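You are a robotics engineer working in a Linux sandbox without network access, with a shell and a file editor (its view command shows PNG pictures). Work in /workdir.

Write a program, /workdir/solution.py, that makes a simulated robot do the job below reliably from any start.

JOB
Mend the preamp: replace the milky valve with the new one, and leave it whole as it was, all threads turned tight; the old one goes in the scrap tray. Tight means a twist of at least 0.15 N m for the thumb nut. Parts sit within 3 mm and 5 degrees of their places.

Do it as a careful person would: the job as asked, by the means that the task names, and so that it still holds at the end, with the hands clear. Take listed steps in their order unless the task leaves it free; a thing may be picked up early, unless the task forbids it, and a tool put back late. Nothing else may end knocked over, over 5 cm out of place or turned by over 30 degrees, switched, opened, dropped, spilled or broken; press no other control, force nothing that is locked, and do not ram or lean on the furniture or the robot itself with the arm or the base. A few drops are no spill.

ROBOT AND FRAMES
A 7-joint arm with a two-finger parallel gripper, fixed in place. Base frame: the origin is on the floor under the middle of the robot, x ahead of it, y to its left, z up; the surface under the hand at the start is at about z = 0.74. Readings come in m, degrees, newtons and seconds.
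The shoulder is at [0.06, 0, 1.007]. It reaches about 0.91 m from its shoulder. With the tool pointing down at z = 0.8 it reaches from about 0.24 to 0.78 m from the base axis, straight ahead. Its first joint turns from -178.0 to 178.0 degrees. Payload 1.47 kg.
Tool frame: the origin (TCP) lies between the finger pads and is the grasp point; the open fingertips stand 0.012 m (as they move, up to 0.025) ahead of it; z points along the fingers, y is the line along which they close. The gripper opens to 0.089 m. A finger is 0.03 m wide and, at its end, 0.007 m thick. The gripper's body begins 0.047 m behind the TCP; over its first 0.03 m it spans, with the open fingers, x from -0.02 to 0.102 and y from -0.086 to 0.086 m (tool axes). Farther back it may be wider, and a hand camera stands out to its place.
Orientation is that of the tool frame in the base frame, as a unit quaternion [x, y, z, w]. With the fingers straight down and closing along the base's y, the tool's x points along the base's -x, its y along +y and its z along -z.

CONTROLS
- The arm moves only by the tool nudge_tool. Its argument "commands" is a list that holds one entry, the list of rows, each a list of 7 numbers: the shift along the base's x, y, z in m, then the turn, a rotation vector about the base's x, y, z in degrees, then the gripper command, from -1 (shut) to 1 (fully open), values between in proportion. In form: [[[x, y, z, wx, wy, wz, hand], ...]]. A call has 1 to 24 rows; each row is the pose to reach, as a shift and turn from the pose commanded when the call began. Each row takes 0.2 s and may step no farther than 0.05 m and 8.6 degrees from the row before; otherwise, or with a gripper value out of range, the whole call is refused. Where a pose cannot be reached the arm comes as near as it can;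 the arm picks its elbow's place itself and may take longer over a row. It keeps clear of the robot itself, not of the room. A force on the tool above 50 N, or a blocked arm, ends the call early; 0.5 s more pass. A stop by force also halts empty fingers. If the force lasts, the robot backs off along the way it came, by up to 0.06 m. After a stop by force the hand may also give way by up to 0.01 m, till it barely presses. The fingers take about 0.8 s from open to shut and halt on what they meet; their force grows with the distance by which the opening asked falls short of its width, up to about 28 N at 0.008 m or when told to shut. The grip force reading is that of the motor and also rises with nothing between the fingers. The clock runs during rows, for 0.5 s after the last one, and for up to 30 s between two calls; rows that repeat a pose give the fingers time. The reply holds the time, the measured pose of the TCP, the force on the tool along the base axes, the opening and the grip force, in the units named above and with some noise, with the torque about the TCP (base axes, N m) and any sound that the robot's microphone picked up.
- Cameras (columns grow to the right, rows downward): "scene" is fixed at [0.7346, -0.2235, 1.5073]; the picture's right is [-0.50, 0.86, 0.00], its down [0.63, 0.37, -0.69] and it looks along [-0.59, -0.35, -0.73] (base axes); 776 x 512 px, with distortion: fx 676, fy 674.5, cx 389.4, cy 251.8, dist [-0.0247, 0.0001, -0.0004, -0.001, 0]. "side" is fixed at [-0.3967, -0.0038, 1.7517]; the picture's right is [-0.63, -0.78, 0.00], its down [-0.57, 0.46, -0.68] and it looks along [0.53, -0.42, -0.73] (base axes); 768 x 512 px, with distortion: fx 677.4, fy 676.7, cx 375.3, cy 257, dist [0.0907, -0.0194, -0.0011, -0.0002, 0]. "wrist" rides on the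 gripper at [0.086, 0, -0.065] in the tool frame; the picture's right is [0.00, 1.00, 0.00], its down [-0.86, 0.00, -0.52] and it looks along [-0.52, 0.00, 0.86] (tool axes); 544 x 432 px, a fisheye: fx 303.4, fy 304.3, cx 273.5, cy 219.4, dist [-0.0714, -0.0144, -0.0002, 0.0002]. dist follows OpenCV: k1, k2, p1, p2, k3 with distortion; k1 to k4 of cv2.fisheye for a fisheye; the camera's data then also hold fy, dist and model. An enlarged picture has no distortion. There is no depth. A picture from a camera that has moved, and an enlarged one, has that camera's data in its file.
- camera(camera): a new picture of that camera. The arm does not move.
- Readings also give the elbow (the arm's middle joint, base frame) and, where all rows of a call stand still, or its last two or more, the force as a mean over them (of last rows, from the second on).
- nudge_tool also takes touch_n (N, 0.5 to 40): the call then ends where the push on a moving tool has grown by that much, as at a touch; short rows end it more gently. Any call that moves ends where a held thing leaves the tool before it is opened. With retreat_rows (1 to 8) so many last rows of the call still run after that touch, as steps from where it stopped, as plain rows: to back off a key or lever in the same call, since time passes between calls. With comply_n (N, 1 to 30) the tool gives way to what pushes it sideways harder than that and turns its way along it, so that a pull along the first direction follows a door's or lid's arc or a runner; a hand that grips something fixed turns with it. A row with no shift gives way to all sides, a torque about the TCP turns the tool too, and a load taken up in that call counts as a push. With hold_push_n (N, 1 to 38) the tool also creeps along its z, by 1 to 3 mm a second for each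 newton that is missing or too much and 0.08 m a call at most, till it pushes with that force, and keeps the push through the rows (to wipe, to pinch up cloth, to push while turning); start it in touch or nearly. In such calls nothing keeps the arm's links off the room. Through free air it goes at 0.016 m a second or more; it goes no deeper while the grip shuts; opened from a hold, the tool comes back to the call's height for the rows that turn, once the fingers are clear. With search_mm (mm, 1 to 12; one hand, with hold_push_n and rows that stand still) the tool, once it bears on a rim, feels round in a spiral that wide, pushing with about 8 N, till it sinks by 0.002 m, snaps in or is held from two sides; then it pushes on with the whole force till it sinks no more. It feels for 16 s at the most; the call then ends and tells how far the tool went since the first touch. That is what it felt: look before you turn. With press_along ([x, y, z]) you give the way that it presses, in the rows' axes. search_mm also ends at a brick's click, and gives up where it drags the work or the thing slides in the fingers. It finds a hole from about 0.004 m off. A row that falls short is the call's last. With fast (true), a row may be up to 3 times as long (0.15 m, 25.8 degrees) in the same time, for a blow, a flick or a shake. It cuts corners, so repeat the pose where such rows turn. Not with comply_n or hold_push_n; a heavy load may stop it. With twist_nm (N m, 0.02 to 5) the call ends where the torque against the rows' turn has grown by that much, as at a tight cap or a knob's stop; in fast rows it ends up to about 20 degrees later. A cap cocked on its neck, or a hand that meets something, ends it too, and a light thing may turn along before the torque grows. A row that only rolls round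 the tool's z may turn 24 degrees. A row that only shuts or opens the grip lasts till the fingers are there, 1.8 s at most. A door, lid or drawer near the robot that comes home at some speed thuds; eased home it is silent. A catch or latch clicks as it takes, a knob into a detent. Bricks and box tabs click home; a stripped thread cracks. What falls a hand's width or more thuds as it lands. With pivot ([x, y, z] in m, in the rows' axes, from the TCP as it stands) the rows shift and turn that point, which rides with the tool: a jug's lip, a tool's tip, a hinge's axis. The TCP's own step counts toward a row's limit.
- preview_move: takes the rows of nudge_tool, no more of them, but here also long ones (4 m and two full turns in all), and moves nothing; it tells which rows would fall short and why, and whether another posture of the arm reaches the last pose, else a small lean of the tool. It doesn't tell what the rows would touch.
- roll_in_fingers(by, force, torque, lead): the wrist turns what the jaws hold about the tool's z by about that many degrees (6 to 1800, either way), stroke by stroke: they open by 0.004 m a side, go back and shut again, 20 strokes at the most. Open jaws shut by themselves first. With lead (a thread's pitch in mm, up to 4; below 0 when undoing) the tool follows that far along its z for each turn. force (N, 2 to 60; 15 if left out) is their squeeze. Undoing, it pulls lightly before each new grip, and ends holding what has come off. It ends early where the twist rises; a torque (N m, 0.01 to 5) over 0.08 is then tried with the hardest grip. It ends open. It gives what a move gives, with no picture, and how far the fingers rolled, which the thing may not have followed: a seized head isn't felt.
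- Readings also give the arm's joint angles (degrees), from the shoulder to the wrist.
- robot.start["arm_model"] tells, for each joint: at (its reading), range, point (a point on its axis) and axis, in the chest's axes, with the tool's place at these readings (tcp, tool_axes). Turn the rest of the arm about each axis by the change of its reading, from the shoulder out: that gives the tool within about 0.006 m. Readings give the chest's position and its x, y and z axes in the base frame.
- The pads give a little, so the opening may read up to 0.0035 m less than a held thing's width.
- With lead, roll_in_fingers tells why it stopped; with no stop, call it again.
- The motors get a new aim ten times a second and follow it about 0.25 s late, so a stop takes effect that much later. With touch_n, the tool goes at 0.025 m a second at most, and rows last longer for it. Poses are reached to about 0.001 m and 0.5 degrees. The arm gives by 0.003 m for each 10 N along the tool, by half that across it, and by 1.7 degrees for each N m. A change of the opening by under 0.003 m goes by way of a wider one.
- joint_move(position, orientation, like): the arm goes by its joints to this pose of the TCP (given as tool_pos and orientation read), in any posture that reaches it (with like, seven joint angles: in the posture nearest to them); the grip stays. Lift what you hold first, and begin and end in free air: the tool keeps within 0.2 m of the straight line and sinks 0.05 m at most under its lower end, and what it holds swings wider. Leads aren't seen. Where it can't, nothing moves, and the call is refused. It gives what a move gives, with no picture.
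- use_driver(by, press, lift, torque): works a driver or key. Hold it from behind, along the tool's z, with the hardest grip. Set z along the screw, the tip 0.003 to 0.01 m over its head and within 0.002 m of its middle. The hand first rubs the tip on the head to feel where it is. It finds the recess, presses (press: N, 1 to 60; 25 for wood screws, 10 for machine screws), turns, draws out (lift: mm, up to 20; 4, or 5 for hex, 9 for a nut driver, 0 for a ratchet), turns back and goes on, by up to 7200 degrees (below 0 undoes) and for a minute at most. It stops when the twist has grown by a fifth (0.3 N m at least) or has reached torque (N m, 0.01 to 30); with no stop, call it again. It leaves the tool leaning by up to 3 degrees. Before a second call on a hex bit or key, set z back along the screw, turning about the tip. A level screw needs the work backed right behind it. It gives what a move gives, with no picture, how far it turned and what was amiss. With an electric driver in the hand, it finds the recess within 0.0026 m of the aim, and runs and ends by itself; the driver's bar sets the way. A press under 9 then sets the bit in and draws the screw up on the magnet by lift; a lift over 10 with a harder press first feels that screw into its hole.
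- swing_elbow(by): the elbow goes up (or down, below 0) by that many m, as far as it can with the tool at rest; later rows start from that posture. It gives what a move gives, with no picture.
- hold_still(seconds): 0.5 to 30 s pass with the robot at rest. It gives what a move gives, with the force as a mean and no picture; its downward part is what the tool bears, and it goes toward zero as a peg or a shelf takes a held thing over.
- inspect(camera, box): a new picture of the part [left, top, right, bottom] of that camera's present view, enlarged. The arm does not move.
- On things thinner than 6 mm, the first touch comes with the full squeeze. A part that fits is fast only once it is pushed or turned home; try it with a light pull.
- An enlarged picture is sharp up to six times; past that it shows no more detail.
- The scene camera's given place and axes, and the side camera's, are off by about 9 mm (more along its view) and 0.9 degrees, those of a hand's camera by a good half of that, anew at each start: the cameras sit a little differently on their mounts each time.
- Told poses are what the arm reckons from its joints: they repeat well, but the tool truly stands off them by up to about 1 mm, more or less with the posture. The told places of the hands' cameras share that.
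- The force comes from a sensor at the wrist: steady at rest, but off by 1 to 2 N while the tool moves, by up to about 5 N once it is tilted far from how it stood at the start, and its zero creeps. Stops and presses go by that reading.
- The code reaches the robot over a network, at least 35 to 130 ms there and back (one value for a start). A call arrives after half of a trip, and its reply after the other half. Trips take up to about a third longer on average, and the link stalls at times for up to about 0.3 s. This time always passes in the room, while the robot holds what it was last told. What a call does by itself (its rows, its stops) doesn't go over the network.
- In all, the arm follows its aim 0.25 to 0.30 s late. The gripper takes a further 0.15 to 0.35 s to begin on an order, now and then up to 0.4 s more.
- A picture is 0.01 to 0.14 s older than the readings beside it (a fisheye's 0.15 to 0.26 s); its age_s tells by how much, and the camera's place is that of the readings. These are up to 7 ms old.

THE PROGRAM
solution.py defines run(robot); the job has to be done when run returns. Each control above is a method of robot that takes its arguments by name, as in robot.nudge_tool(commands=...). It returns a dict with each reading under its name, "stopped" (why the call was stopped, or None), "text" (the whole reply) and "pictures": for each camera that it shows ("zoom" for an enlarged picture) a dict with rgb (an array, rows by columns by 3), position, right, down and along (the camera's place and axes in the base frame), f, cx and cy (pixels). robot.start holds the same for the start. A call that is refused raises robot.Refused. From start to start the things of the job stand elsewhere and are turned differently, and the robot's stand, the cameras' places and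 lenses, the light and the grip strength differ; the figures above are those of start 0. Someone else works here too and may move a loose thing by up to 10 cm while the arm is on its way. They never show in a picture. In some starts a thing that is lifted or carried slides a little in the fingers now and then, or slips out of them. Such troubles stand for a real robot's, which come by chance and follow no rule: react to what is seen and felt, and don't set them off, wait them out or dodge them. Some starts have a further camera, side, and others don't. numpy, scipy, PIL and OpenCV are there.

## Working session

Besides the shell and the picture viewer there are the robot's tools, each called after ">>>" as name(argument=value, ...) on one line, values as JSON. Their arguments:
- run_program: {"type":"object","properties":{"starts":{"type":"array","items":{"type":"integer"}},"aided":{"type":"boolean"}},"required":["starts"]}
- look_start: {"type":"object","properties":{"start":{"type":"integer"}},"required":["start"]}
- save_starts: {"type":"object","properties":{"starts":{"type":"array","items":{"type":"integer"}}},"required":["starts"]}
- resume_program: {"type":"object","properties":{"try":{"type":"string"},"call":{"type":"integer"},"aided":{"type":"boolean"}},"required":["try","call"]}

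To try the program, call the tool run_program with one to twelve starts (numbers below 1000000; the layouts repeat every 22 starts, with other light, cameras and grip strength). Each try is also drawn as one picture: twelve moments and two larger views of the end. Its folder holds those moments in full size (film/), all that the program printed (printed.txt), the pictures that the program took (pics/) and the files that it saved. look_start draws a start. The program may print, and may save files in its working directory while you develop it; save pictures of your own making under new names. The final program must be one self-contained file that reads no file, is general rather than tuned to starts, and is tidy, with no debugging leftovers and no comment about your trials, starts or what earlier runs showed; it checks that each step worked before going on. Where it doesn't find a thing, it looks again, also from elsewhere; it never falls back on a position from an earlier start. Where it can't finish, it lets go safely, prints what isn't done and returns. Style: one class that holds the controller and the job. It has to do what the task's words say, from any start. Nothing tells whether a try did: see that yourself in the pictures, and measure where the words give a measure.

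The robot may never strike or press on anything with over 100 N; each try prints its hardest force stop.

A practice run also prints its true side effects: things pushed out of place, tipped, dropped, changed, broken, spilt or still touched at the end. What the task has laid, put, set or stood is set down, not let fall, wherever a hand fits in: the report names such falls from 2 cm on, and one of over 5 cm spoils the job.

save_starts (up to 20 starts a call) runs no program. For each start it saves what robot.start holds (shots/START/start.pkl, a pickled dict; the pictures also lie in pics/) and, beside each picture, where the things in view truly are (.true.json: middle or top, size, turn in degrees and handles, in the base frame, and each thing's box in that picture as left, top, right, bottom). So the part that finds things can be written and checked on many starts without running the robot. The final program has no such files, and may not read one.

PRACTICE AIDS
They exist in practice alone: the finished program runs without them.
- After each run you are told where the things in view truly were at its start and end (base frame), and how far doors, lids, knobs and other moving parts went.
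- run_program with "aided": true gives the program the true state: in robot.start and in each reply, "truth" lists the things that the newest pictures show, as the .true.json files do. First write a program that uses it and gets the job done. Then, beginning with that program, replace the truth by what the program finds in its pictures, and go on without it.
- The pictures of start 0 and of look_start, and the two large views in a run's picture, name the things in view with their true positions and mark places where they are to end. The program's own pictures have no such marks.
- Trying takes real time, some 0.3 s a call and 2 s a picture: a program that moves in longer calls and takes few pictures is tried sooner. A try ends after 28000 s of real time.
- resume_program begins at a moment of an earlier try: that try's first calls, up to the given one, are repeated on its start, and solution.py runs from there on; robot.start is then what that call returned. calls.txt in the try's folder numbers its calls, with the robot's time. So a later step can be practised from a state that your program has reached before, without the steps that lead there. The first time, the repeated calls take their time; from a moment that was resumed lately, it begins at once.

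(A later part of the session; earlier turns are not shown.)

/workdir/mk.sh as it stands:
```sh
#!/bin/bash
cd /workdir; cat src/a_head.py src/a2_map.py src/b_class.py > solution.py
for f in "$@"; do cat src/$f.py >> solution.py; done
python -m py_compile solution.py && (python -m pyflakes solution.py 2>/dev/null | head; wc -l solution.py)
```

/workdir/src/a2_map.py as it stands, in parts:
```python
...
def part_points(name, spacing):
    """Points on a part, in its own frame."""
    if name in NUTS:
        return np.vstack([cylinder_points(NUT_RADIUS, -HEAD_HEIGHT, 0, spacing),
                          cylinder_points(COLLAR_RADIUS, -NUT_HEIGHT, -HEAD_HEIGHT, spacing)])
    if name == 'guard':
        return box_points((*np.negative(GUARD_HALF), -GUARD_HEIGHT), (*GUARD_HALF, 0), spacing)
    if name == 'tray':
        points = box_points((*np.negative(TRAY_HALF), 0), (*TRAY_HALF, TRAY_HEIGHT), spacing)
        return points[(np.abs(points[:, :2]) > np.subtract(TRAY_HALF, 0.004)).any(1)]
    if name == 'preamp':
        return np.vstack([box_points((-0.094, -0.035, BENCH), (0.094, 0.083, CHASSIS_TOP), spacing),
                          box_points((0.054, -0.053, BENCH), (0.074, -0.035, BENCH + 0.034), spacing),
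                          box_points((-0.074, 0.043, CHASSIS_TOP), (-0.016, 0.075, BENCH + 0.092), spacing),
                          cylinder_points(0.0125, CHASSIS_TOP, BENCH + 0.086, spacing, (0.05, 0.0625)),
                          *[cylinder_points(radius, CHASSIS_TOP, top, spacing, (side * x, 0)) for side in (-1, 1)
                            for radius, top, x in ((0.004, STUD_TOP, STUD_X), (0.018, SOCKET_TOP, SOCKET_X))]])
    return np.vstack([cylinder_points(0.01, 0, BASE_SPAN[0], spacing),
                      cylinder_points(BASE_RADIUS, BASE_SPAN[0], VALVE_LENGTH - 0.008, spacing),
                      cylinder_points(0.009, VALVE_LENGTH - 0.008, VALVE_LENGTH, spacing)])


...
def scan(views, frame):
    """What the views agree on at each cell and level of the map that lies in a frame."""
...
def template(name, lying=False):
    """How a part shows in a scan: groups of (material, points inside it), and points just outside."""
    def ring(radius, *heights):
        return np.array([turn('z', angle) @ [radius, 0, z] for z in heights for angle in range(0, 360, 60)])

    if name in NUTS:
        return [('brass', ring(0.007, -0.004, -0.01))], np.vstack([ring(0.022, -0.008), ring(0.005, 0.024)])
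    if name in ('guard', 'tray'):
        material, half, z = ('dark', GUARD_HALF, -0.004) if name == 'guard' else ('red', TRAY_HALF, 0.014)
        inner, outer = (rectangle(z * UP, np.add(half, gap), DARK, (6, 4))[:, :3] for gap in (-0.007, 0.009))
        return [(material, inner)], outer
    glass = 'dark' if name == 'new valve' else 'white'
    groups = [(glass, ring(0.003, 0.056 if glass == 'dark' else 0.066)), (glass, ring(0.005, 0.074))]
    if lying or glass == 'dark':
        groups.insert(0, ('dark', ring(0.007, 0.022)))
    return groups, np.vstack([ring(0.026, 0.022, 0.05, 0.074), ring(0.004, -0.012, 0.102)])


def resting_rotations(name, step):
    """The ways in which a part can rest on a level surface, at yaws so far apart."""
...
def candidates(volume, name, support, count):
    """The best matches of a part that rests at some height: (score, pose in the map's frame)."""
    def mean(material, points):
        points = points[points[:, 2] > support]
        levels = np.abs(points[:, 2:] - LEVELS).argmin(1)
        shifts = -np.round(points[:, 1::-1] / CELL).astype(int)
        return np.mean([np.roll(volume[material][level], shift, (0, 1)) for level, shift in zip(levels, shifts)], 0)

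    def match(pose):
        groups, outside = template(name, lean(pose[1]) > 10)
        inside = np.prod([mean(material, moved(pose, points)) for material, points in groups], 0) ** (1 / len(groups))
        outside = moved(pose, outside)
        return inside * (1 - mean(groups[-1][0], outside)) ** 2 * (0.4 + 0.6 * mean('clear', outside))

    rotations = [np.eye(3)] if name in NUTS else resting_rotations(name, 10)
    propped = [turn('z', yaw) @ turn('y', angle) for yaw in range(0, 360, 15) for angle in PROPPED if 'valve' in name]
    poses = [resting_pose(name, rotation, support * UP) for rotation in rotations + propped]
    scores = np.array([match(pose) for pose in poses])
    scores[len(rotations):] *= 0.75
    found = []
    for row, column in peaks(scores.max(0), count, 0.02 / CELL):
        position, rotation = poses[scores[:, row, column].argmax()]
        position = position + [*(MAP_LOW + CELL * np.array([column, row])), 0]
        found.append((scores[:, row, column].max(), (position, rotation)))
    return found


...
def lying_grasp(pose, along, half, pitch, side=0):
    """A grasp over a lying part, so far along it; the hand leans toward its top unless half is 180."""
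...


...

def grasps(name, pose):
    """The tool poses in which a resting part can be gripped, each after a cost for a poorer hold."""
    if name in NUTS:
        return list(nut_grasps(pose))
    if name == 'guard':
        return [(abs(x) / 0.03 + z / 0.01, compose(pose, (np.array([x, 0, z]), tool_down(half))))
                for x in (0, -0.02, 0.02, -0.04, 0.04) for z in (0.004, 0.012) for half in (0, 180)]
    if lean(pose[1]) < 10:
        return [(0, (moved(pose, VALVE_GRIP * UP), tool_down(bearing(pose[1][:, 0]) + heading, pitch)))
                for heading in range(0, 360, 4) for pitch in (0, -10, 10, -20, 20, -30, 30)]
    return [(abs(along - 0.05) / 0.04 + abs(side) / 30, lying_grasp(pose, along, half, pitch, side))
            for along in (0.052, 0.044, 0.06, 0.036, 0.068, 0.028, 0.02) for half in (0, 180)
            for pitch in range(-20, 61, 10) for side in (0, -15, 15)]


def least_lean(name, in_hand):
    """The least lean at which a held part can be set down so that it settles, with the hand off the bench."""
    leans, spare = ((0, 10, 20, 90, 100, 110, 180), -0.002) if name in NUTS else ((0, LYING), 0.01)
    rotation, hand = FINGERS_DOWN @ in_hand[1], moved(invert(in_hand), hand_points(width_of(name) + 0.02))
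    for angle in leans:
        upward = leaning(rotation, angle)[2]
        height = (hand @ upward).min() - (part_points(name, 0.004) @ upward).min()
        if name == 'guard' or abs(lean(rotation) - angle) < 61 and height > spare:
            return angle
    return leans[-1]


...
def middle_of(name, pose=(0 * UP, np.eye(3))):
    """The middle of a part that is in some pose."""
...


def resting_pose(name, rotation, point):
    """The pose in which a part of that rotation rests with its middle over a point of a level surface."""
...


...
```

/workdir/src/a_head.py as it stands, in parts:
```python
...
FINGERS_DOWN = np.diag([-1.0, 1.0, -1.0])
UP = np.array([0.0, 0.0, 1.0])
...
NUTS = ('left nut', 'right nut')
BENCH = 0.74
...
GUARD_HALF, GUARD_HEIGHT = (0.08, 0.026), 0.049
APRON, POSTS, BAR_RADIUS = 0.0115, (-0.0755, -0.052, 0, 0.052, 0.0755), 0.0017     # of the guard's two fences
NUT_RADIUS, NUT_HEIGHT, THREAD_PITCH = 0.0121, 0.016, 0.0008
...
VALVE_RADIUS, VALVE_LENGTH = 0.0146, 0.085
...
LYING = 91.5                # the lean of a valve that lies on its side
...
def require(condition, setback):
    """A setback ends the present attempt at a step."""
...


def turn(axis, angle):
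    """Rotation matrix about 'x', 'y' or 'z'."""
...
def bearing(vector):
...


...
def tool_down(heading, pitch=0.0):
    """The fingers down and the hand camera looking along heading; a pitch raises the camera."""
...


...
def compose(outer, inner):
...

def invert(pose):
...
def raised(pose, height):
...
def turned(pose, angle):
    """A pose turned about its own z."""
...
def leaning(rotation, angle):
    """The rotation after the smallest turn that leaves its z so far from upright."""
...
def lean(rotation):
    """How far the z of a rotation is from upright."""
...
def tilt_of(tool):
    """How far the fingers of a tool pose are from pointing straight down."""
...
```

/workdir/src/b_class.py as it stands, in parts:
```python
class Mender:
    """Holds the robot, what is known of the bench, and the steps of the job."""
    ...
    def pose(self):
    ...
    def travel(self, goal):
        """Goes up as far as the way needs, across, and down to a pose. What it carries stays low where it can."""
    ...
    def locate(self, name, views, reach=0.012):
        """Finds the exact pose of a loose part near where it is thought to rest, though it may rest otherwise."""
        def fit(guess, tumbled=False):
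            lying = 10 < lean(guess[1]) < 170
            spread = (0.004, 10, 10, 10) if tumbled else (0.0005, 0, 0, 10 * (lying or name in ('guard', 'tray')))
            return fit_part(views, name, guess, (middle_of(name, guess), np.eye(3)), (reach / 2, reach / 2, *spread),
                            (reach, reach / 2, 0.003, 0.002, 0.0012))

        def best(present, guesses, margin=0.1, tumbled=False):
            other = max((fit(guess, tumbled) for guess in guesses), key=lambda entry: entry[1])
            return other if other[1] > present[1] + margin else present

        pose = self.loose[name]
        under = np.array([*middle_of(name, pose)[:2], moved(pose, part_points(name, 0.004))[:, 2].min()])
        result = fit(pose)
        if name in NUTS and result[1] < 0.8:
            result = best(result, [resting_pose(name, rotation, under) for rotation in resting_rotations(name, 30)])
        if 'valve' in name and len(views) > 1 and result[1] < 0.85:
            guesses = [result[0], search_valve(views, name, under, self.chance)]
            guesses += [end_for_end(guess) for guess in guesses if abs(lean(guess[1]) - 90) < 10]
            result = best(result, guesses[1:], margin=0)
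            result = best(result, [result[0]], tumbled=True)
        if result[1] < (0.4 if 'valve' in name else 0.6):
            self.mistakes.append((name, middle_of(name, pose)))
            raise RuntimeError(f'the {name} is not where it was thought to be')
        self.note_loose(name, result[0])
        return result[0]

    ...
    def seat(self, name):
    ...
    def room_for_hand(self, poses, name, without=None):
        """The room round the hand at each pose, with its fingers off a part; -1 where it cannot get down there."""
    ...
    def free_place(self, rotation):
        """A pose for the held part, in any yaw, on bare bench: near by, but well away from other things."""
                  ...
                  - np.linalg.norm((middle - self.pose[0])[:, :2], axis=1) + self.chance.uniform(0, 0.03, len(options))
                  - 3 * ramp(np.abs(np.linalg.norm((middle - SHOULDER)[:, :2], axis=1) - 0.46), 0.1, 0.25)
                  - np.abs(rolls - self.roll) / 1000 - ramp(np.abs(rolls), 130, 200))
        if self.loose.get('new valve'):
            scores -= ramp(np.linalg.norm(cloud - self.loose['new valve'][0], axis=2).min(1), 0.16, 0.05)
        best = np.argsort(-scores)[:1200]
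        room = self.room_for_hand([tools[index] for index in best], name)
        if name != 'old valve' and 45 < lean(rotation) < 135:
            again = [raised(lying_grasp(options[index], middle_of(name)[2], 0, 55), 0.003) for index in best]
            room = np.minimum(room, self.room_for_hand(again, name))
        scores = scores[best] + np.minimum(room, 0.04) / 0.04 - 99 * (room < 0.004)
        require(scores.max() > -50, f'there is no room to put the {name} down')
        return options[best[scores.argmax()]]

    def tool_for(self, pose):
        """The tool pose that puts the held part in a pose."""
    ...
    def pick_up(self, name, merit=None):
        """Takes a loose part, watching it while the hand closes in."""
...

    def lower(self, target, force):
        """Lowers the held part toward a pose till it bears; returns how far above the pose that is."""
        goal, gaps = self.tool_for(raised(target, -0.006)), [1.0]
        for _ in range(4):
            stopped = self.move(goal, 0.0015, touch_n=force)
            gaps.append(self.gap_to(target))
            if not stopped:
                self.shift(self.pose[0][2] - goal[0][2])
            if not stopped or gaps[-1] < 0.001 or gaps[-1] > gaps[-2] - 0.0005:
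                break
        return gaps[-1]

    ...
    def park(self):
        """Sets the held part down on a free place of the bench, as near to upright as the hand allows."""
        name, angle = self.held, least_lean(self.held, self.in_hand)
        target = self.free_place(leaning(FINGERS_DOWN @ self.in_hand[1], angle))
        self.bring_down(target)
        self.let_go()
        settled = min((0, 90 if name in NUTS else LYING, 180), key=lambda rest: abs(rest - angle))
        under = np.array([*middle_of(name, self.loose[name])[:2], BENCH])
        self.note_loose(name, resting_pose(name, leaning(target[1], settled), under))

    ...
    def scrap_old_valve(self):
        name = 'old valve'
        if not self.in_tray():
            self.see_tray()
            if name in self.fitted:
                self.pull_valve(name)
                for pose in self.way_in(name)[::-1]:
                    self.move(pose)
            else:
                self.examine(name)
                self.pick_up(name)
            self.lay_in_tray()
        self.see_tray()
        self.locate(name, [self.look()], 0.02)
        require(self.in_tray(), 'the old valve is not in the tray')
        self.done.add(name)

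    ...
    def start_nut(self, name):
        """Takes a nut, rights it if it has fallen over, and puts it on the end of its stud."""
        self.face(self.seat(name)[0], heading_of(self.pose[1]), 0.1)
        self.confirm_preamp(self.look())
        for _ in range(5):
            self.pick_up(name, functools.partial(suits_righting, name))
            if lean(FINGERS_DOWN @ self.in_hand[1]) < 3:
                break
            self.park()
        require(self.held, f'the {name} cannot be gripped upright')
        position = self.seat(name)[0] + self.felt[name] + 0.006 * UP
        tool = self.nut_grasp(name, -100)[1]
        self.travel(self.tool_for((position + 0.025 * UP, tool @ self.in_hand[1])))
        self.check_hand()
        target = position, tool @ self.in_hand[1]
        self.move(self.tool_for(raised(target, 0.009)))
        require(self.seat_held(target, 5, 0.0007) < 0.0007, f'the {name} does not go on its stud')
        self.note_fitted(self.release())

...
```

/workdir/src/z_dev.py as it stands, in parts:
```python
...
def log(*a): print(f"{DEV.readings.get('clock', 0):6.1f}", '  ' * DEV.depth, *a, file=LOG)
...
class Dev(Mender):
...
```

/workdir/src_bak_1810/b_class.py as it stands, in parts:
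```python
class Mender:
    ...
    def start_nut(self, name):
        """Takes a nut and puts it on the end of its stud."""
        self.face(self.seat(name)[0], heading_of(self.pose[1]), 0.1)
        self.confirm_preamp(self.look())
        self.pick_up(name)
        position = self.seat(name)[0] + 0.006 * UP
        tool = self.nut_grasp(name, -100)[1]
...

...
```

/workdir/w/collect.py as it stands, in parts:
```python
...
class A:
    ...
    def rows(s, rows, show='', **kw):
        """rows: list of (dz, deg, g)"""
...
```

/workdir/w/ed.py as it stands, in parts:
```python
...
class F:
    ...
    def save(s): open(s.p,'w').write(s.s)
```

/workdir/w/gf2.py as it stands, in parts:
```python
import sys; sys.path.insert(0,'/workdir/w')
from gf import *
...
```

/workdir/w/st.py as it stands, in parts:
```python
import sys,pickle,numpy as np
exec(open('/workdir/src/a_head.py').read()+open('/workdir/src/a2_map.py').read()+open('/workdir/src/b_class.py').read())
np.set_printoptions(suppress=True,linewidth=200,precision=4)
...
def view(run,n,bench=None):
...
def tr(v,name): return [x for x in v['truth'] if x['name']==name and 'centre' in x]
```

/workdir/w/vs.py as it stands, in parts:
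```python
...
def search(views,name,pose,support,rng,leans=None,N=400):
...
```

View /tmp/a.png

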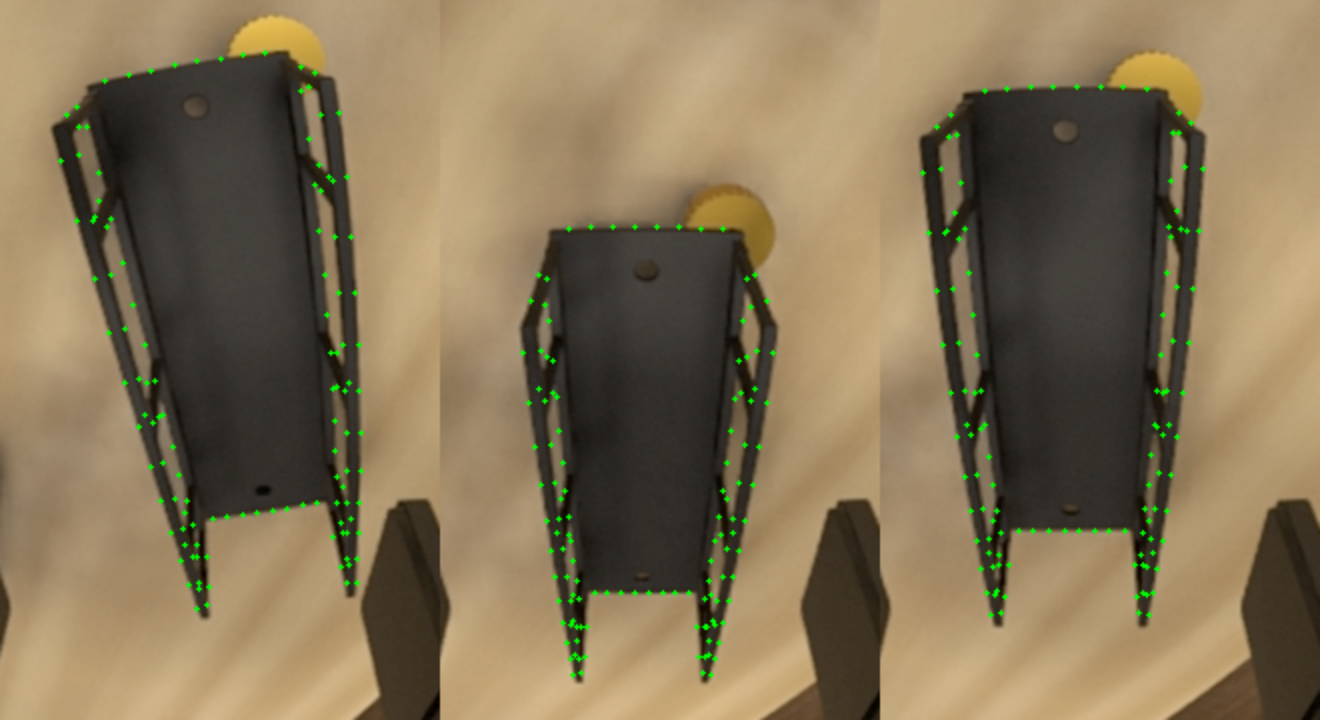

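```bash
cd /workdir; python - <<'E'
import sys
sys.path.insert(0,'/workdir/w'); from ed import F
f=F('a2_map.py')
f.rep('''    if name in ('guard', 'tray'):
        return yaws[:len(yaws) // 2]
    fallen''','''    if name == 'tray':
        return yaws[:len(yaws) // 2]
    if name == 'guard':
        return ([yaw @ turn('x', roll) for roll in range(0, 360, 90) for yaw in yaws[:len(yaws) // 2]]
                + [yaw @ turn('y', 90) for yaw in yaws])
    fallen''')
f.rep('''def grasps(name, pose):''','''def guard_grasps(pose):
    """Grasps from above of an upright guard; of any other, aslant at one end, to swing it by a quarter turn."""
    if lean(pose[1]) < 20:
        return [(abs(x) / 0.03 + z / 0.01, compose(pose, (np.array([x, 0, z]), tool_down(half))))
                for x in (0, -0.02, 0.02, -0.04, 0.04) for z in (0.004, 0.012) for half in (0, 180)]
    rolls = (0,) if abs(pose[1][2, 0]) > 0.7 else (0, 90, 180, 270)
    frame = middle_of('guard', pose), min((pose[1] @ turn('x', roll) for roll in rolls), key=lean)
    return [((0.06 - x) / 0.03, compose(turned(frame, half), (np.array([x, 0, 0.02]), tool_down(0, pitch))))
            for x in (0.06, 0.05) for pitch in (40, 50, 60) for half in (0, 180)]


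def grasps(name, pose):''')
f.rep('''        return [(abs(x) / 0.03 + z / 0.01, compose(pose, (np.array([x, 0, z]), tool_down(half))))
                for x in (0, -0.02, 0.02, -0.04, 0.04) for z in (0.004, 0.012) for half in (0, 180)]
    if lean(pose[1]) < 10:''','''        return guard_grasps(pose)
    if lean(pose[1]) < 10:''')
f.rep('''    for angle in leans:
        upward''','''    if name == 'guard':
        return 0 if lean(rotation) < 75 else 90
    for angle in leans:
        upward''')
f.rep('''if name == 'guard' or abs(lean(rotation) - angle) < 61 and height > spare:''','''if abs(lean(rotation) - angle) < 61 and height > spare:''')
f.rep('''    if name in NUTS:
        return NUT_HEIGHT if abs(in_hand[1, 2]) > 0.7 else 2 * NUT_RADIUS
    return 2 * (GUARD_HALF[1] if name == 'guard' else VALVE_RADIUS)''','''    if 'valve' in name:
        return 2 * VALVE_RADIUS
    height, half = (NUT_HEIGHT, NUT_RADIUS) if name in NUTS else (GUARD_HEIGHT, GUARD_HALF[1])
    return height if abs(in_hand[1, 2]) > 0.7 else 2 * half''')
f.save()
E
cat > w/gs.py <<'E'
import sys,re,glob,os; sys.path.insert(0,'/workdir/w')
from st import *
# every survey in which the guard was loose: best score of each class near the truth
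for run in sys.argv[1:]:
    L=open(f'runs/{run}/log.txt').read().split('\n'); k=0
    for i,l in enumerate(L):
        if 'chart guard' not in l: continue
        ms=sorted(int(f[-7:-4]) for f in glob.glob(f'runs/{run}/map*.png'))
        n=int(re.search(r' v(\d+)',[x for x in L[:i] if 'fit_preamp' in x][-1])[1])
        if not os.path.exists(f'runs/{run}/v{n:03d}.pkl'): continue
        k+=1
        if k>2: break
        vs=[view(run,j) for j in range(n-12,n+1)]; vs=[v for v in vs if v['position'][2]>1.07 and v.get('model')=='fisheye'][-9:]
        pre=vs[-1]['preamp']; ts=[t for v in vs for t in tr(v,'valve guard')]
        if not ts: continue
        t=ts[-1]; vol=scan(vs,pre); R=resting_rotations('guard',10); o=[]
        _r=resting_rotations
        for nm,rs in (('up',R[:18]),('side',R[18:36]+R[54:72]),('down',R[36:54]),('end',R[72:])):
            candidates.__globals__['resting_rotations']=lambda *a: rs
            c=[(s,compose(pre,p)) for s,p in candidates(vol,'guard',BENCH,16)]
            near=[(s,p) for s,p in c if np.linalg.norm((middle_of('guard',p)-t['centre'])[:2])<.06]
            far=[s for s,p in c if np.linalg.norm((middle_of('guard',p)-t['centre'])[:2])>.06]
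            if near:
                s,p=near[0]; o.append(f"{nm} {s:.2f} e{np.linalg.norm((middle_of('guard',p)-t['centre'])[:2])*1e3:3.0f} y{(bearing(p[1][:,0])-t['yaw']+90)%180-90:3.0f} far {max(far):.2f}")
            else: o.append(f'{nm} -')
        candidates.__globals__['resting_rotations']=_r
        print(run,n,len(vs),'tilt',t['tilt'],' | '.join(o),flush=True)
E
python w/gs.py 042_start231 031_start65 031_start67 031_start57 031_start64 031_start69 036_start119 036_start120 034_start100
```

```text
042_start231 62 9 tilt 174 up 0.53 e 17 y-10 far 0.43 | side 0.74 e 16 y-10 far 0.42 | down 0.94 e  3 y -0 far 0.36 | end 0.45 e  7 y 20 far 0.49
042_start231 73 9 tilt 174 up 0.55 e 10 y -0 far 0.41 | side 0.72 e 19 y-10 far 0.45 | down 0.96 e  3 y -0 far 0.37 | end 0.43 e 12 y 20 far 0.47
031_start65 44 9 tilt 0 up 0.98 e  0 y -5 far 0.39 | side 0.67 e 44 y  5 far 0.40 | down 0.67 e 22 y  5 far 0.38 | end 0.55 e 25 y  5 far 0.55
031_start65 56 9 tilt 0 up 0.97 e  3 y -5 far 0.39 | side 0.62 e 45 y  5 far 0.41 | down 0.77 e 13 y  5 far 0.40 | end 0.57 e 16 y -5 far 0.52
031_start67 27 9 tilt 90 up 0.46 e 25 y  8 far 0.41 | side 0.53 e 13 y  8 far 0.37 | down 0.61 e  1 y -2 far 0.32 | end -
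031_start67 53 9 tilt 90 up 0.42 e 12 y-12 far 0.39 | side 0.46 e 25 y  8 far 0.36 | down 0.58 e  5 y -2 far 0.34 | end -
031_start57 37 9 tilt 150 up 0.59 e 10 y  8 far 0.46 | side 0.97 e 34 y -2 far 0.51 | down 0.95 e  8 y -2 far 0.39 | end 0.50 e 30 y  8 far 0.55
031_start57 49 9 tilt 150 up 0.60 e 18 y -2 far 0.45 | side 0.93 e 38 y -2 far 0.49 | down 0.97 e  7 y -2 far 0.39 | end 0.46 e 34 y -2 far 0.52
031_start64 27 9 tilt 0 up 0.97 e  8 y -0 far 0.40 | side 0.95 e 40 y -0 far 0.38 | down 0.77 e 13 y -0 far 0.35 | end 0.46 e 39 y-10 far 0.49
031_start64 40 9 tilt 0 up 0.94 e  8 y -0 far 0.35 | side 0.91 e 40 y -0 far 0.47 | down 0.82 e 11 y -0 far 0.37 | end 0.51 e 42 y 50 far 0.52
031_start69 27 9 tilt 0 up 0.95 e  2 y  5 far 0.39 | side 0.65 e 38 y -5 far 0.44 | down 0.87 e  6 y  5 far 0.37 | end 0.60 e 45 y 15 far 0.54
031_start69 40 9 tilt 0 up 0.94 e  2 y  5 far 0.39 | side 0.66 e 44 y  5 far 0.42 | down 0.88 e 10 y -5 far 0.36 | end 0.60 e 43 y 65 far 0.55
036_start119 49 9 tilt 0 up 0.91 e  2 y  2 far 0.44 | side 0.80 e 43 y  2 far 0.46 | down 0.65 e  9 y  2 far 0.39 | end 0.52 e 41 y 82 far 0.49
036_start120 45 9 tilt 0 up 0.98 e  7 y -0 far 0.38 | side 0.94 e 41 y -0 far 0.40 | down 0.55 e 10 y -0 far 0.36 | end 0.45 e 41 y 40 far 0.47
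036_start120 71 9 tilt 0 up 0.97 e  7 y  3 far 0.39 | side 0.96 e 43 y  3 far 0.45 | down 0.83 e  7 y  3 far 0.36 | end 0.51 e 26 y  3 far 0.50
034_start100 48 9 tilt 0 up 1.00 e  2 y -4 far 0.43 | side 0.65 e 46 y -4 far 0.47 | down 0.91 e 14 y -4 far 0.40 | end 0.69 e 13 y  6 far 0.62
```

```bash
cd /workdir; python - <<'E'
import sys
sys.path.insert(0,'/workdir/w'); from ed import F
f=F('a2_map.py')
f.rep('''        return [(material, inner)], outer
''','''        return [(material, inner)], np.vstack([outer] + (name == 'guard' and lying) * [inner + 0.024 * UP])
''')
f.save()
E
sed -i 's/if k>2: break/if k>2 and "65" not in run: break/' w/gs.py; python w/gs.py 042_start231 031_start65 031_start67 031_start57 031_start64  036_start120
```

```text
Traceback (most recent call last):
  File "/workdir/w/gs.py", line 20, in <module>
    c=[(s,compose(pre,p)) for s,p in candidates(vol,'guard',BENCH,16)]
                                     ~~~~~~~~~~^^^^^^^^^^^^^^^^^^^^^^
  File "<string>", line 670, in candidates
  File "<string>", line 662, in match
  File "<string>", line 633, in template
TypeError: can't multiply sequence by non-int of type 'numpy.bool'
```

```bash
cd /workdir; python - <<'E'
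import sys
sys.path.insert(0,'/workdir/w'); from ed import F
f=F('a2_map.py')
f.rep('''np.vstack([outer] + (name == 'guard' and lying) * [inner + 0.024 * UP])
''','''np.vstack([outer, inner + 0.024 * UP]) if lying else outer
''')
f.save()
E
python w/gs.py 042_start231 031_start65 031_start67 031_start57 031_start64  036_start120
```

```text
042_start231 62 9 tilt 174 up 0.53 e 17 y-10 far 0.43 | side 0.68 e  7 y -0 far 0.44 | down 0.94 e  3 y -0 far 0.36 | end 0.43 e 12 y 70 far 0.50
042_start231 73 9 tilt 174 up 0.55 e 10 y -0 far 0.41 | side 0.69 e 11 y -0 far 0.40 | down 0.96 e  3 y -0 far 0.37 | end 0.42 e 42 y 60 far 0.50
031_start65 44 9 tilt 0 up 0.98 e  0 y -5 far 0.39 | side 0.77 e  8 y  5 far 0.42 | down 0.67 e 22 y  5 far 0.38 | end 0.51 e 34 y 15 far 0.51
031_start65 56 9 tilt 0 up 0.97 e  3 y -5 far 0.39 | side 0.72 e  8 y  5 far 0.44 | down 0.77 e 13 y  5 far 0.40 | end 0.59 e 37 y-65 far 0.49
031_start65 87 9 tilt 90 up 0.45 e 11 y -0 far 0.39 | side 0.87 e  5 y -0 far 0.42 | down 0.46 e 27 y -0 far 0.41 | end 0.37 e 49 y-70 far 0.49
031_start65 98 9 tilt 90 up 0.40 e  7 y -0 far 0.39 | side 0.86 e  5 y -0 far 0.42 | down 0.44 e 27 y -0 far 0.41 | end 0.38 e 59 y-80 far 0.51
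031_start65 109 9 tilt 90 up 0.41 e  7 y -0 far 0.39 | side 0.82 e  5 y -0 far 0.42 | down 0.46 e 27 y -0 far 0.38 | end 0.37 e 59 y-80 far 0.61
031_start65 120 9 tilt 90 up 0.40 e  7 y -0 far 0.38 | side 0.81 e  5 y -0 far 0.43 | down 0.46 e 27 y -0 far 0.41 | end 0.38 e 59 y-80 far 0.52
031_start65 131 9 tilt 90 up 0.41 e  7 y -0 far 0.40 | side 0.87 e  5 y -0 far 0.45 | down 0.44 e 27 y -0 far 0.41 | end 0.39 e 51 y-70 far 0.51
031_start65 142 9 tilt 90 up 0.42 e 11 y -0 far 0.39 | side 0.88 e  5 y -0 far 0.42 | down 0.47 e 27 y -0 far 0.41 | end 0.38 e 53 y-70 far 0.51
031_start67 27 9 tilt 90 up 0.46 e 25 y  8 far 0.41 | side 0.49 e  4 y -2 far 0.39 | down 0.61 e  1 y -2 far 0.32 | end -
031_start67 53 9 tilt 90 up 0.42 e 12 y-12 far 0.39 | side 0.58 e  5 y -2 far 0.40 | down 0.58 e  5 y -2 far 0.34 | end -
031_start57 37 9 tilt 150 up 0.59 e 10 y  8 far 0.46 | side 0.92 e  6 y -2 far 0.53 | down 0.95 e  8 y -2 far 0.39 | end 0.45 e 50 y-32 far 0.55
031_start57 49 9 tilt 150 up 0.60 e 18 y -2 far 0.45 | side 0.93 e  2 y -2 far 0.51 | down 0.97 e  7 y -2 far 0.39 | end 0.45 e 46 y-12 far 0.52
031_start64 27 9 tilt 0 up 0.97 e  8 y -0 far 0.40 | side 0.97 e  7 y -0 far 0.41 | down 0.77 e 13 y -0 far 0.35 | end 0.52 e 33 y 40 far 0.52
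031_start64 40 9 tilt 0 up 0.94 e  8 y -0 far 0.35 | side 0.91 e  7 y -0 far 0.55 | down 0.82 e 11 y -0 far 0.37 | end 0.58 e 42 y 70 far 0.47
036_start120 45 9 tilt 0 up 0.98 e  7 y -0 far 0.38 | side 0.94 e  4 y -0 far 0.43 | down 0.55 e 10 y -0 far 0.36 | end 0.49 e 33 y 20 far 0.49
036_start120 71 9 tilt 0 up 0.97 e  7 y  3 far 0.39 | side 0.93 e  2 y  3 far 0.43 | down 0.83 e  7 y  3 far 0.36 | end 0.56 e 32 y 63 far 0.50
```

```bash
cd /workdir; python - <<'E'
import sys
sys.path.insert(0,'/workdir/w'); from ed import F
f=F('a2_map.py')
f.rep('''    scores = np.array([match(pose) for pose in poses])
    scores[len(rotations):] *= 0.75
''','''    scores = np.array([match(pose) * (1 if round(lean(pose[1]), 1) in (0, LYING) else 0.75) for pose in poses])
''')
f.rep('for pitch in (40, 50, 60) for half','for pitch in (45, 60) for half')
f.rep('''def least_lean(name, in_hand):''','''def next_grasp(name, pose):
    """A grasp by which a part that was set down half righted can be righted fully."""
    if name == 'guard':
        return max((grasp for _, grasp in guard_grasps(pose)), key=lambda grasp: grasp[0][2] - tilt_of(grasp) / 1000)
    return raised(lying_grasp(pose, middle_of(name)[2], 0, 55), 0.003)


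def least_lean(name, in_hand):''')
f.save()
f=F('b_class.py')
f.rep('''        if 'valve' in name and len(views) > 1 and result[1] < 0.85:''','''        if name == 'guard' and result[1] < 0.8:
            result = best(result, [resting_pose(name, pose[1] @ turn('x', roll) @ turn('y', tip), under)
                                   for roll in range(0, 360, 90) for tip in (-5, 5)], margin=0.05, tumbled=True)
        if 'valve' in name and len(views) > 1 and result[1] < 0.85:''')
f.rep('''            again = [raised(lying_grasp(options[index], middle_of(name)[2], 0, 55), 0.003) for index in best]
            room = np.minimum(room, self.room_for_hand(again, name))
''','''            again = compose(invert(poses[0]), next_grasp(name, poses[0]))
            room = np.minimum(room, self.room_for_hand([compose(options[index], again) for index in best], name))
''')
f.rep('''        target = self.free_place(leaning(FINGERS_DOWN @ self.in_hand[1], angle))
''','''        rotation = leaning(FINGERS_DOWN @ self.in_hand[1], angle)
        if name == 'guard' and angle:       # it is stood on its end
            rotation = rotation @ turn('z', np.degrees(np.arctan(rotation[2, 1] / rotation[2, 0])))
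        target = self.free_place(rotation)
''')
f.rep('''min((0, 90 if name in NUTS else LYING, 180),''','''min((0, LYING if 'valve' in name else 90, 180),''')
f.rep('''    def lower(self, target, force):''','''    def pick_upright(self, name):
        """Takes a loose part from straight above, after righting it if it has fallen over."""
        for _ in range(5):
            self.pick_up(name, functools.partial(suits_righting, name))
            if lean(FINGERS_DOWN @ self.in_hand[1]) < 3:
                return
            self.park()
        raise RuntimeError(f'the {name} cannot be gripped upright')

    def lower(self, target, force):''')
f.rep('''        for _ in range(5):
            self.pick_up(name, functools.partial(suits_righting, name))
            if lean(FINGERS_DOWN @ self.in_hand[1]) < 3:
                break
            self.park()
        require(self.held, f'the {name} cannot be gripped upright')
''','''        self.pick_upright(name)
''')
f.rep('''"""Takes a nut, rights it if it has fallen over, and puts it on the end of its stud."""''','''"""Takes a nut and puts it on the end of its stud."""''')
f.rep('''            self.pick_up(name)
            self.travel(self.tool_for(raised(target, 0.08)))''','''            self.pick_upright(name)
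            self.travel(self.tool_for(raised(target, 0.08)))''')
f.save()
E
./mk.sh z_dev; python w/res.py 042_start231 297 r; ls runs/042_start231/state*.pkl; cat w/lg.sh w/sum.sh
```

```text
2020 solution.py
runs/042_start231/state0.pkl
runs/042_start231/state105.pkl
runs/042_start231/state161.pkl
runs/042_start231/state180.pkl
runs/042_start231/state186.pkl
runs/042_start231/state220.pkl
runs/042_start231/state283.pkl
runs/042_start231/state297.pkl
runs/042_start231/state32.pkl
runs/042_start231/state320.pkl
runs/042_start231/state326.pkl
runs/042_start231/state352.pkl
runs/042_start231/state358.pkl
runs/042_start231/state381.pkl
runs/042_start231/state387.pkl
runs/042_start231/state410.pkl
runs/042_start231/state416.pkl
runs/042_start231/state438.pkl
runs/042_start231/state444.pkl
runs/042_start231/state82.pkl
#!/bin/bash
# condensed log: lg.sh 027_start52 [width]
python - "$@" <<'PY'
import sys,re
L=open(f'/workdir/runs/{sys.argv[1]}/log.txt').read().split('\n'); w=int(sys.argv[2]) if len(sys.argv)>2 else 170
qs=[]
for l in L:
    m=re.search(r' fit (\w+ ?\w*) v(\d+) q([\d.]+)',l)
    if m: qs.append((m.group(3),m.group(2))); continue
    if ' twist ' in l or ' wind ' in l or 'fit_preamp' in l and float(re.search(r' q([\d.]+)',l).group(1))>.6 or 'chart tray' in l or 'draw_up False' in l: continue
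    l=re.sub(r'stopped in row (\d+): ',r'r\1 ',l).replace('; the commanded pose is now the measured one','').replace("RuntimeError",'')
    l=re.sub(r' +',' ',l)
    if qs: l+=f' [v{qs[0][1]} q{qs[0][0]}'+(f' best{max(qs)[0]}/{len(qs)}' if len(qs)>1 else '')+']'; qs=[]
    print(l[:w])
PY
#!/bin/bash
# summary of a batch: sum.sh 018
for d in $(ls -d /workdir/runs/$1_start* | sort -V); do echo "## $(basename $d) $(tail -2 $d/printed.txt | tr '\n' ' ' | cut -c1-150)"; grep -E 'DROP|SETBACK|tighten |search_mm|Traceback|crack|thud|left the|shatter' $d/log.txt | sed -e "s/RuntimeError//; s/'require'//" | cut -c1-${2:-210}; done
```

>>> resume_program(try="042_start231", call=297, aided=true)

```text
start 231: the program ran to its end; ended at 922 s after 235 calls; force stops 0; side effects: none; picture: runs/043_start231/film.png
truly, at the start (base frame, m): valve guard middle [0.531, -0.397, 0.859], turned -135.0 degrees; thumb nut middle [0.579, -0.349, 0.892], turned -135.0 degrees; thumb nut middle [0.483, -0.445, 0.892], turned -135.0 degrees; valve middle [0.549, -0.378, 0.828], turned -135.0 degrees; new valve middle [0.365, -0.575, 0.782], turned -67.0 degrees; milky valve middle [0.513, -0.415, 0.828], turned -135.0 degrees; scrap tray top [0.609, -0.229, 0.744], turned -130.0 degrees; valve holder middle [0.346, -0.415, 0.751], turned -146.0 degrees; pop shield middle [0.322, -0.647, 0.869], turned -85.0 degrees; preamp gain knob middle [0.456, -0.412, 0.764], turned to -140.0 degrees (shut -140.0, open 140.0); valve preamp middle [0.548, -0.414, 0.817], turned -135.0 degrees; stand stem middle [0.237, -0.605, 0.78], turned -135.0 degrees; shield holder middle [0.322, -0.647, 0.752], turned -85.0 degrees
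truly, at the end (base frame, m): valve guard middle [0.531, -0.396, 0.859], turned -135.0 degrees; thumb nut middle [0.579, -0.349, 0.892], turned -101.0 degrees; thumb nut middle [0.483, -0.445, 0.892], turned 103.0 degrees; valve middle [0.549, -0.378, 0.828], turned -135.0 degrees; new valve middle [0.512, -0.415, 0.828], turned -135.0 degrees; milky valve middle [0.612, -0.233, 0.76], turned 59.0 degrees; scrap tray top [0.609, -0.229, 0.744], turned -130.0 degrees; pop shield middle [0.322, -0.647, 0.869], turned -85.0 degrees; preamp gain knob middle [0.455, -0.412, 0.764], turned to -140.0 degrees (shut -140.0, open 140.0); valve preamp middle [0.548, -0.414, 0.817], turned -135.0 degrees; valve holder middle [0.346, -0.415, 0.751], turned -146.0 degrees
truly, parts that move: preamp gain knob turns from -140 (shut) to 140 (open) degrees: -140 at the start, -140 to -140 on the way, -140 at the end; red power switch turns from -14 (shut) to 14 (open) degrees: -14 at the start, -14 to -14 on the way, -14 at the end; desktop synth cutoff knob turns from -140 (shut) to 140 (open) degrees: 75 at the start, 75 to 75 on the way, 75 at the end; desktop synth volume knob turns from -140 (shut) to 140 (open) degrees: -60 at the start, -60 to -60 on the way, -60 at the end
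The preamp is mended.
clock 921.6 real 589 looks 84
```

```bash
cd /workdir; w/lg.sh 043_start231 160 | sed -n 1,48p; ./mk.sh z_dev; python w/res.py 031_start65 397 r
```

```text
 510.1 == recover call 297
 543.0 chart left nut at (-44.0,-80.0,748.0) lean 0.0 err (-0.1,3.1,0.0) tilt 0 yaw -49
 543.0 chart right nut at (40.0,-160.0,748.0) lean 0.0 err (-0.1,-1.5,0.0) tilt 6 yaw -68
 543.0 chart old valve at (-176.0,-64.0,756.5) lean 91.5 err (-1.3,6.0,-3.5) tilt 92 yaw 176
 543.0 chart guard at (-40.0,-180.0,764.5) lean 180.0 err (-0.5,-2.9,-8.5) tilt 174 yaw -0
 543.0 preamp at (0.0,0.0,859.5) lean 0.0 err (98.2,-158.6,86.5) tilt 174 yaw -30 mount (1.1,1.5,5.6)
 543.0 == refit_guard call 320
 550.8 grasp guard h -150 lean 60 room 39 arm [ 0.4 63.35 69.34 153.4 ]
 557.2 located guard at (-42.6,-180.7,771.9) lean 174.0 err (0.8,-0.5,-1.1) tilt 174 yaw 0 [v64 q0.60 best0.79/9]
 557.2 grasp guard h -150 lean 66 room 40 arm [ 0.41 64.21 75.22 155.64]
 560.1 located guard at (-42.8,-181.6,772.2) lean 174.0 err (0.3,0.2,-0.8) tilt 174 yaw 0 [v65 q0.80]
 566.3 place guard (-241.2,-227.8,820.0) h 150 room 122 arm [ 0.29 51.54 15.32 108.04]
 575.1 in hand guard change (0.3,-0.1,-0.1) at (-219.9,-240.4,855.0) lean 90.3 err (0.3,-0.1,0.0) tilt 90 yaw 132 [v66 q0.80 best0.80/3]
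 577.8 ! 340 {'touch_n': 3} z 0.8794 F [-0.1, -0.9, 0.2] r8 the force on the tool changed by as much as was asked; the commanded pose now lies on the row's line
 580.0 lower gap -0.2 push 0.2
 580.0 let go at [ 0.4983 -0.0771 0.8794] F [-0.1, -0.9, 0.2] grip 27.3 0.0519
 584.4 grasp guard h -30 lean 45 room 103 arm [ 0.6 12.24 109.6 -15.92]
 595.5 located guard at (-218.8,-240.1,818.2) lean 87.4 err (0.7,-0.1,-0.8) tilt 88 yaw -1 [v67 q0.76 best0.93/9]
 595.5 grasp guard h -29 lean 42 room 107 arm [ 0.59 12.17 104.77 -16.16]
 599.4 located guard at (-218.7,-240.3,818.9) lean 87.4 err (0.5,-0.0,-0.1) tilt 88 yaw -2 [v68 q0.93]
 605.4 place guard (-260.0,-240.0,789.0) h 15 room 36 arm [ 0.39 65.02 51.4 -140.81]
 611.3 in hand guard change (-1.0,-0.0,0.4) at (-259.5,-239.8,798.5) lean 0.5 err (-0.2,-0.5,0.5) tilt 0 yaw 0 [v69 q1.00 best1.00/3]
 614.0 ! 361 {'touch_n': 3} z 0.7851 F [-0.5, -0.5, 0.3] r8 the force on the tool changed by as much as was asked; the commanded pose now lies on the row's line
 616.2 lower gap 0.3 push 0.3
 616.2 let go at [ 0.5166 -0.0948 0.7851] F [-0.5, -0.5, 0.3] grip 27.9 0.0519
 620.3 grasp guard h 15 lean 0 room 64 arm [ 0.41 0. 36.86 -65.4 ]
 625.5 located guard at (-261.4,-239.8,764.8) lean 0.0 err (0.1,-0.3,0.8) tilt 0 yaw -1 [v70 q1.00]
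 625.5 grasp guard h 16 lean 0 room 65 arm [ 0.41 0. 36.96 -65.42]
 628.2 located guard at (-261.0,-239.8,764.5) lean 0.0 err (-0.2,-0.5,0.5) tilt 0 yaw -1 [v71 q1.00]
 642.9 in hand guard change (-0.7,-0.2,5.4) at (-0.2,0.2,933.8) lean 0.1 err (0.4,-0.6,0.8) tilt 0 yaw -0 [v72 q1.00 best1.00/3]
 647.1 ! 381 {'touch_n': 5} z 0.894 F [0.1, -0.7, 0.8] r14 the force on the tool changed by as much as was asked; the commanded pose now lies on the row's line,
 650.5 lower gap 0.9 push 0.8
 650.5 let go at [ 0.5307 -0.3965 0.894 ] F [0.1, -0.7, 0.8] grip 27.9 0.0519
 654.6 == refit_nut left nut call 385 [v73 q0.93]
 662.3 grasp left nut h 65 lean 20 room 16 arm [ 0.41 40.78 17.98 -106.19]
 674.0 located left nut at (-42.1,-77.7,748.0) lean 0.0 err (0.2,0.1,-0.0) tilt 0 yaw -49 [v75 q1.00]
 674.0 grasp left nut h 65 lean 20 room 16 arm [ 0.41 40.48 17.98 -106.73]
 676.9 located left nut at (-42.2,-77.5,748.1) lean 0.0 err (0.3,0.0,0.1) tilt 0 yaw -49 [v76 q1.00]
 682.9 place left nut (-200.0,-220.0,756.0) h 75 room 68 arm [ 0.35 48.38 19.99 -85.45]
 686.6 in hand left nut change (0.4,0.1,-0.3) at (-199.9,-220.4,783.5) lean 0.2 err (0.2,-0.4,0.5) tilt 2 yaw -49 [v77 q0.71]
 689.4 ! 406 {'touch_n': 3} z 0.7717 F [0.4, -0.4, 0.3] r7 the force on the tool changed by as much as was asked; the commanded pose now lies on the row's line,
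 691.5 lower gap 0.3 push 0.3
 691.5 let go at [ 0.5144 -0.0937 0.7717] F [0.4, -0.4, 0.3] grip 28.0 0.0252
 695.6 grasp left nut h 35 lean 0 room 50 arm [ 0.39 0. 31.52 -92.22]
 699.9 located left nut at (-200.8,-220.3,747.9) lean 0.0 err (-0.1,0.2,-0.1) tilt 0 yaw -49 [v78 q1.00]
 699.9 grasp left nut h 15 lean 0 room 48 arm [ 0.39 0. 31.49 -72.17]
 703.3 located left nut at (-200.3,-220.1,748.0) lean 0.0 err (-0.3,-0.3,-0.0) tilt 0 yaw -49 [v79 q1.00]
 714.0 in hand left nut change (-0.5,0.3,-0.1) at (-66.9,0.3,923.1) lean 0.4 err (-0.2,-0.6,0.1) tilt 0 yaw -49 [v80 q0.95]
2020 solution.py
```

>>> resume_program(try="031_start65", call=397, aided=true)

```text
start 65: the program ran to its end; ended at 1115 s after 248 calls; force stops 0; side effects: none; picture: runs/044_start65/film.png
truly, at the start (base frame, m): valve guard middle [0.531, -0.326, 0.859], turned -135.0 degrees; thumb nut middle [0.579, -0.278, 0.892], turned -135.0 degrees; thumb nut middle [0.483, -0.374, 0.892], turned -135.0 degrees; valve middle [0.549, -0.308, 0.828], turned -135.0 degrees; new valve middle [0.45, -0.242, 0.782], turned -110.0 degrees; milky valve middle [0.513, -0.344, 0.828], turned -135.0 degrees; scrap tray top [0.648, -0.19, 0.744], turned -122.0 degrees; pop shield middle [0.322, -0.576, 0.869], turned -85.0 degrees; preamp gain knob middle [0.456, -0.341, 0.764], turned to -140.0 degrees (shut -140.0, open 140.0); stand stem middle [0.237, -0.534, 0.78], turned -135.0 degrees
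truly, at the end (base frame, m): valve guard middle [0.531, -0.325, 0.859], turned -135.0 degrees; thumb nut middle [0.579, -0.278, 0.892], turned 83.0 degrees; thumb nut middle [0.482, -0.374, 0.892], turned 120.0 degrees; valve middle [0.549, -0.307, 0.828], turned -135.0 degrees; new valve middle [0.512, -0.344, 0.828], turned -136.0 degrees; milky valve middle [0.652, -0.19, 0.759], turned 60.0 degrees; scrap tray top [0.648, -0.19, 0.744], turned -122.0 degrees; pop shield middle [0.322, -0.576, 0.869], turned -85.0 degrees; valve preamp middle [0.547, -0.343, 0.817], turned -135.0 degrees; preamp gain knob middle [0.455, -0.341, 0.764], turned to -140.0 degrees (shut -140.0, open 140.0); valve holder middle [0.441, -0.465, 0.751], turned -162.0 degrees
truly, parts that move: preamp gain knob turns from -140 (shut) to 140 (open) degrees: -140 at the start, -140 to -140 on the way, -140 at the end; red power switch turns from -14 (shut) to 14 (open) degrees: -14 at the start, -14 to -14 on the way, -14 at the end; desktop synth cutoff knob turns from -140 (shut) to 140 (open) degrees: 75 at the start, 75 to 75 on the way, 75 at the end; desktop synth volume knob turns from -140 (shut) to 140 (open) degrees: -60 at the start, -60 to -60 on the way, -60 at the end
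Setback: the guard is not where it was thought to be.
The preamp is mended.
clock 1114.8 real 553 looks 126
```

```bash
cd /workdir; w/lg.sh 044_start65 160 | grep -v -E "chart (left|right|old)|touch_n" | sed -n 1,36p
```

```text
 684.4 == recover call 397
 721.8 chart guard at (20.0,-188.0,766.0) lean 90.0 err (30.0,-19.0,0.0) tilt 90 yaw -0
 721.8 preamp at (0.0,0.0,859.5) lean 0.0 err (176.7,-138.2,93.5) tilt 90 yaw -10 mount (-6.4,-1.7,-19.8)
 721.8 == refit_guard call 421
 729.4 grasp guard h 10 lean 45 room 59 arm [ 0.39 45.53 62.71 -149.91]
 739.8 SETBACK ('the guard is not where it was thought to be') ['refit_guard', 'pick_upright', 'pick_up', 'locate', 'locate'] call 428 view 98 [v98 q0.27 best0.
 739.8 == recover call 428
 773.2 chart guard at (28.0,-228.0,766.0) lean 90.0 err (-3.9,3.7,0.0) tilt 90 yaw -0
 773.2 preamp at (0.0,0.0,859.5) lean 0.0 err (176.7,-138.2,93.5) tilt 90 yaw -10 mount (-6.4,-1.7,-19.8)
 773.2 == refit_guard call 450
 781.0 grasp guard h -170 lean 45 room 69 arm [ 0.37 40.9 64.38 153.53]
 786.1 located guard at (26.8,-222.6,765.8) lean 90.0 err (0.8,0.7,-0.2) tilt 90 yaw -0 [v109 q0.91]
 786.1 grasp guard h -170 lean 45 room 66 arm [ 0.38 40.89 64.62 153.19]
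 788.9 located guard at (26.9,-223.0,765.5) lean 90.0 err (0.4,0.9,-0.5) tilt 90 yaw -0 [v110 q0.95]
 794.8 place guard (-257.3,-222.7,820.0) h -135 room 85 arm [ 0.45 45.19 71.01 46.17]
 802.1 in hand guard change (0.1,0.4,1.5) at (-239.5,-241.0,854.3) lean 90.0 err (0.5,1.5,0.3) tilt 90 yaw 131 [v111 q0.65 best0.65/3]
 807.0 lower gap 0.2 push -0.5
 807.0 let go at [ 0.5317 -0.0056 0.8811] F [-0.1, 0.6, -0.5] grip 27.8 0.0488
 811.2 grasp guard h -45 lean 45 room 108 arm [ 0.62 0.98 116.19 1.32]
 819.7 located guard at (-236.6,-241.1,818.7) lean 87.5 err (0.4,0.6,-0.3) tilt 88 yaw 0 [v112 q0.77 best0.90/9]
 819.7 grasp guard h -46 lean 43 room 108 arm [ 0.61 1.44 110.54 1.89]
 823.7 located guard at (-236.4,-241.6,818.8) lean 87.5 err (-0.1,0.8,-0.2) tilt 88 yaw 1 [v113 q0.93]
 829.8 place guard (-300.0,-200.0,789.0) h -105 room 114 arm [ 0.43 65.49 50.3 135.18]
 837.0 in hand guard change (-0.8,-0.2,-0.4) at (-301.1,-200.1,799.3) lean 0.5 err (-0.0,0.0,-0.7) tilt 0 yaw 0 [v114 q1.00 best1.00/3]
 841.8 lower gap 0.7 push -0.2
 841.8 let go at [0.5727 0.0803 0.7855] F [0.8, 0.7, -0.2] grip 27.8 0.0522
 846.0 grasp guard h -105 lean 0 room 72 arm [ 0.47 0. 41.83 62.97]
 850.6 located guard at (-300.1,-199.9,764.1) lean 0.0 err (0.4,0.2,0.1) tilt 0 yaw -0 [v115 q0.98]
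 850.6 grasp guard h -105 lean 0 room 68 arm [ 0.47 0. 41.75 63.05]
 853.5 located guard at (-300.6,-199.7,764.3) lean 0.0 err (0.9,0.4,0.3) tilt 0 yaw -0 [v116 q0.90]
 864.5 in hand guard change (0.2,0.2,-1.2) at (0.1,-0.6,940.4) lean 0.3 err (0.3,-0.9,1.4) tilt 0 yaw 0 [v117 q0.95 best0.95/3]
 873.5 lower gap 1.1 push 0.5
 873.5 let go at [ 0.5312 -0.3251 0.8881] F [0.9, 0.3, 0.5] grip 27.6 0.0522
 877.6 == refit_nut left nut call 515 [v118 q0.92]
 880.6 grasp left nut h -145 lean 0 room 37 arm [ 0.42 0. 33.63 90.09]
 885.7 located left nut at (-180.2,-160.1,748.0) lean 0.0 err (0.5,0.4,-0.0) tilt 0 yaw -83 [v120 q1.00]
```

```bash
cd /workdir; python - <<'E'
import sys
sys.path.insert(0,'/workdir/w'); from ed import F
f=F('b_class.py')
f.rep('''            result = best(result, [resting_pose(name, pose[1] @ turn('x', roll) @ turn('y', tip), under)
                                   for roll in range(0, 360, 90) for tip in (-5, 5)], margin=0.05, tumbled=True)
''','''            rolled = [resting_pose(name, pose[1] @ turn('x', roll) @ turn('y', tip), under)
                      for roll in range(0, 360, 90) for tip in (-5, 5)]
            result = best(result, rolled + [compose(pose, (-APRON * UP, turn('x', 180)))], 0.05, tumbled=True)
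''')
f.save()
E
cat > src/x_guard.py <<'E'

DROP_P = {'left nut': 0, 'right nut': 0, 'guard': 0, 'old valve': 0, 'new valve': 0}
def _drop_guard(s):
    s.pick_upright('guard'); s.ndrop = getattr(s, 'ndrop', 0) + 1
    goal = s.tool_for(raised(s.seat('guard'), 0.08)); rows = []
    follow, s.follow = s.follow, lambda poses, **k: rows.append(poses)
    Mender.travel(s, goal); del s.follow
    way = max(rows, key=len); high = [i for i, p in enumerate(way) if p[0][2] > 0.92]
    s.drop_in = int(s.rng.choice(high)) + sum(len(r) + 1 for r in rows[:[len(r) for r in rows].index(len(way))])
    try: Mender.travel(s, goal)
    finally: s.drop_in = None
    s.park()
_steps = Mender.steps_left
def _steps_left(s):
    if 'guard' in s.fitted: return _steps(s)
    return [('drop', s.drop_guard)] if getattr(s, 'ndrop', 0) < 9 else []
Dev.drop_guard, Dev.steps_left = _drop_guard, _steps_left
_attempt = Dev.attempt
def _att(s, step, *a):
    n = getattr(s, 'ndrop', 0); r = _attempt(s, step, *a)
    if step == s.drop_guard:
        s.fails = 0 if getattr(s, 'ndrop', 0) > n else getattr(s, 'fails', 0) + 1
        if s.fails >= 3: s.ndrop = 99
    return r
Dev.attempt = _att
LIMIT, MOST_SETBACKS = 1250, 30
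E
./mk.sh z_dev y_drop x_guard; df -h /workdir | tail -1
```

```text
2088 solution.py
/dev/vda        252G   17G   65G  21% /
```

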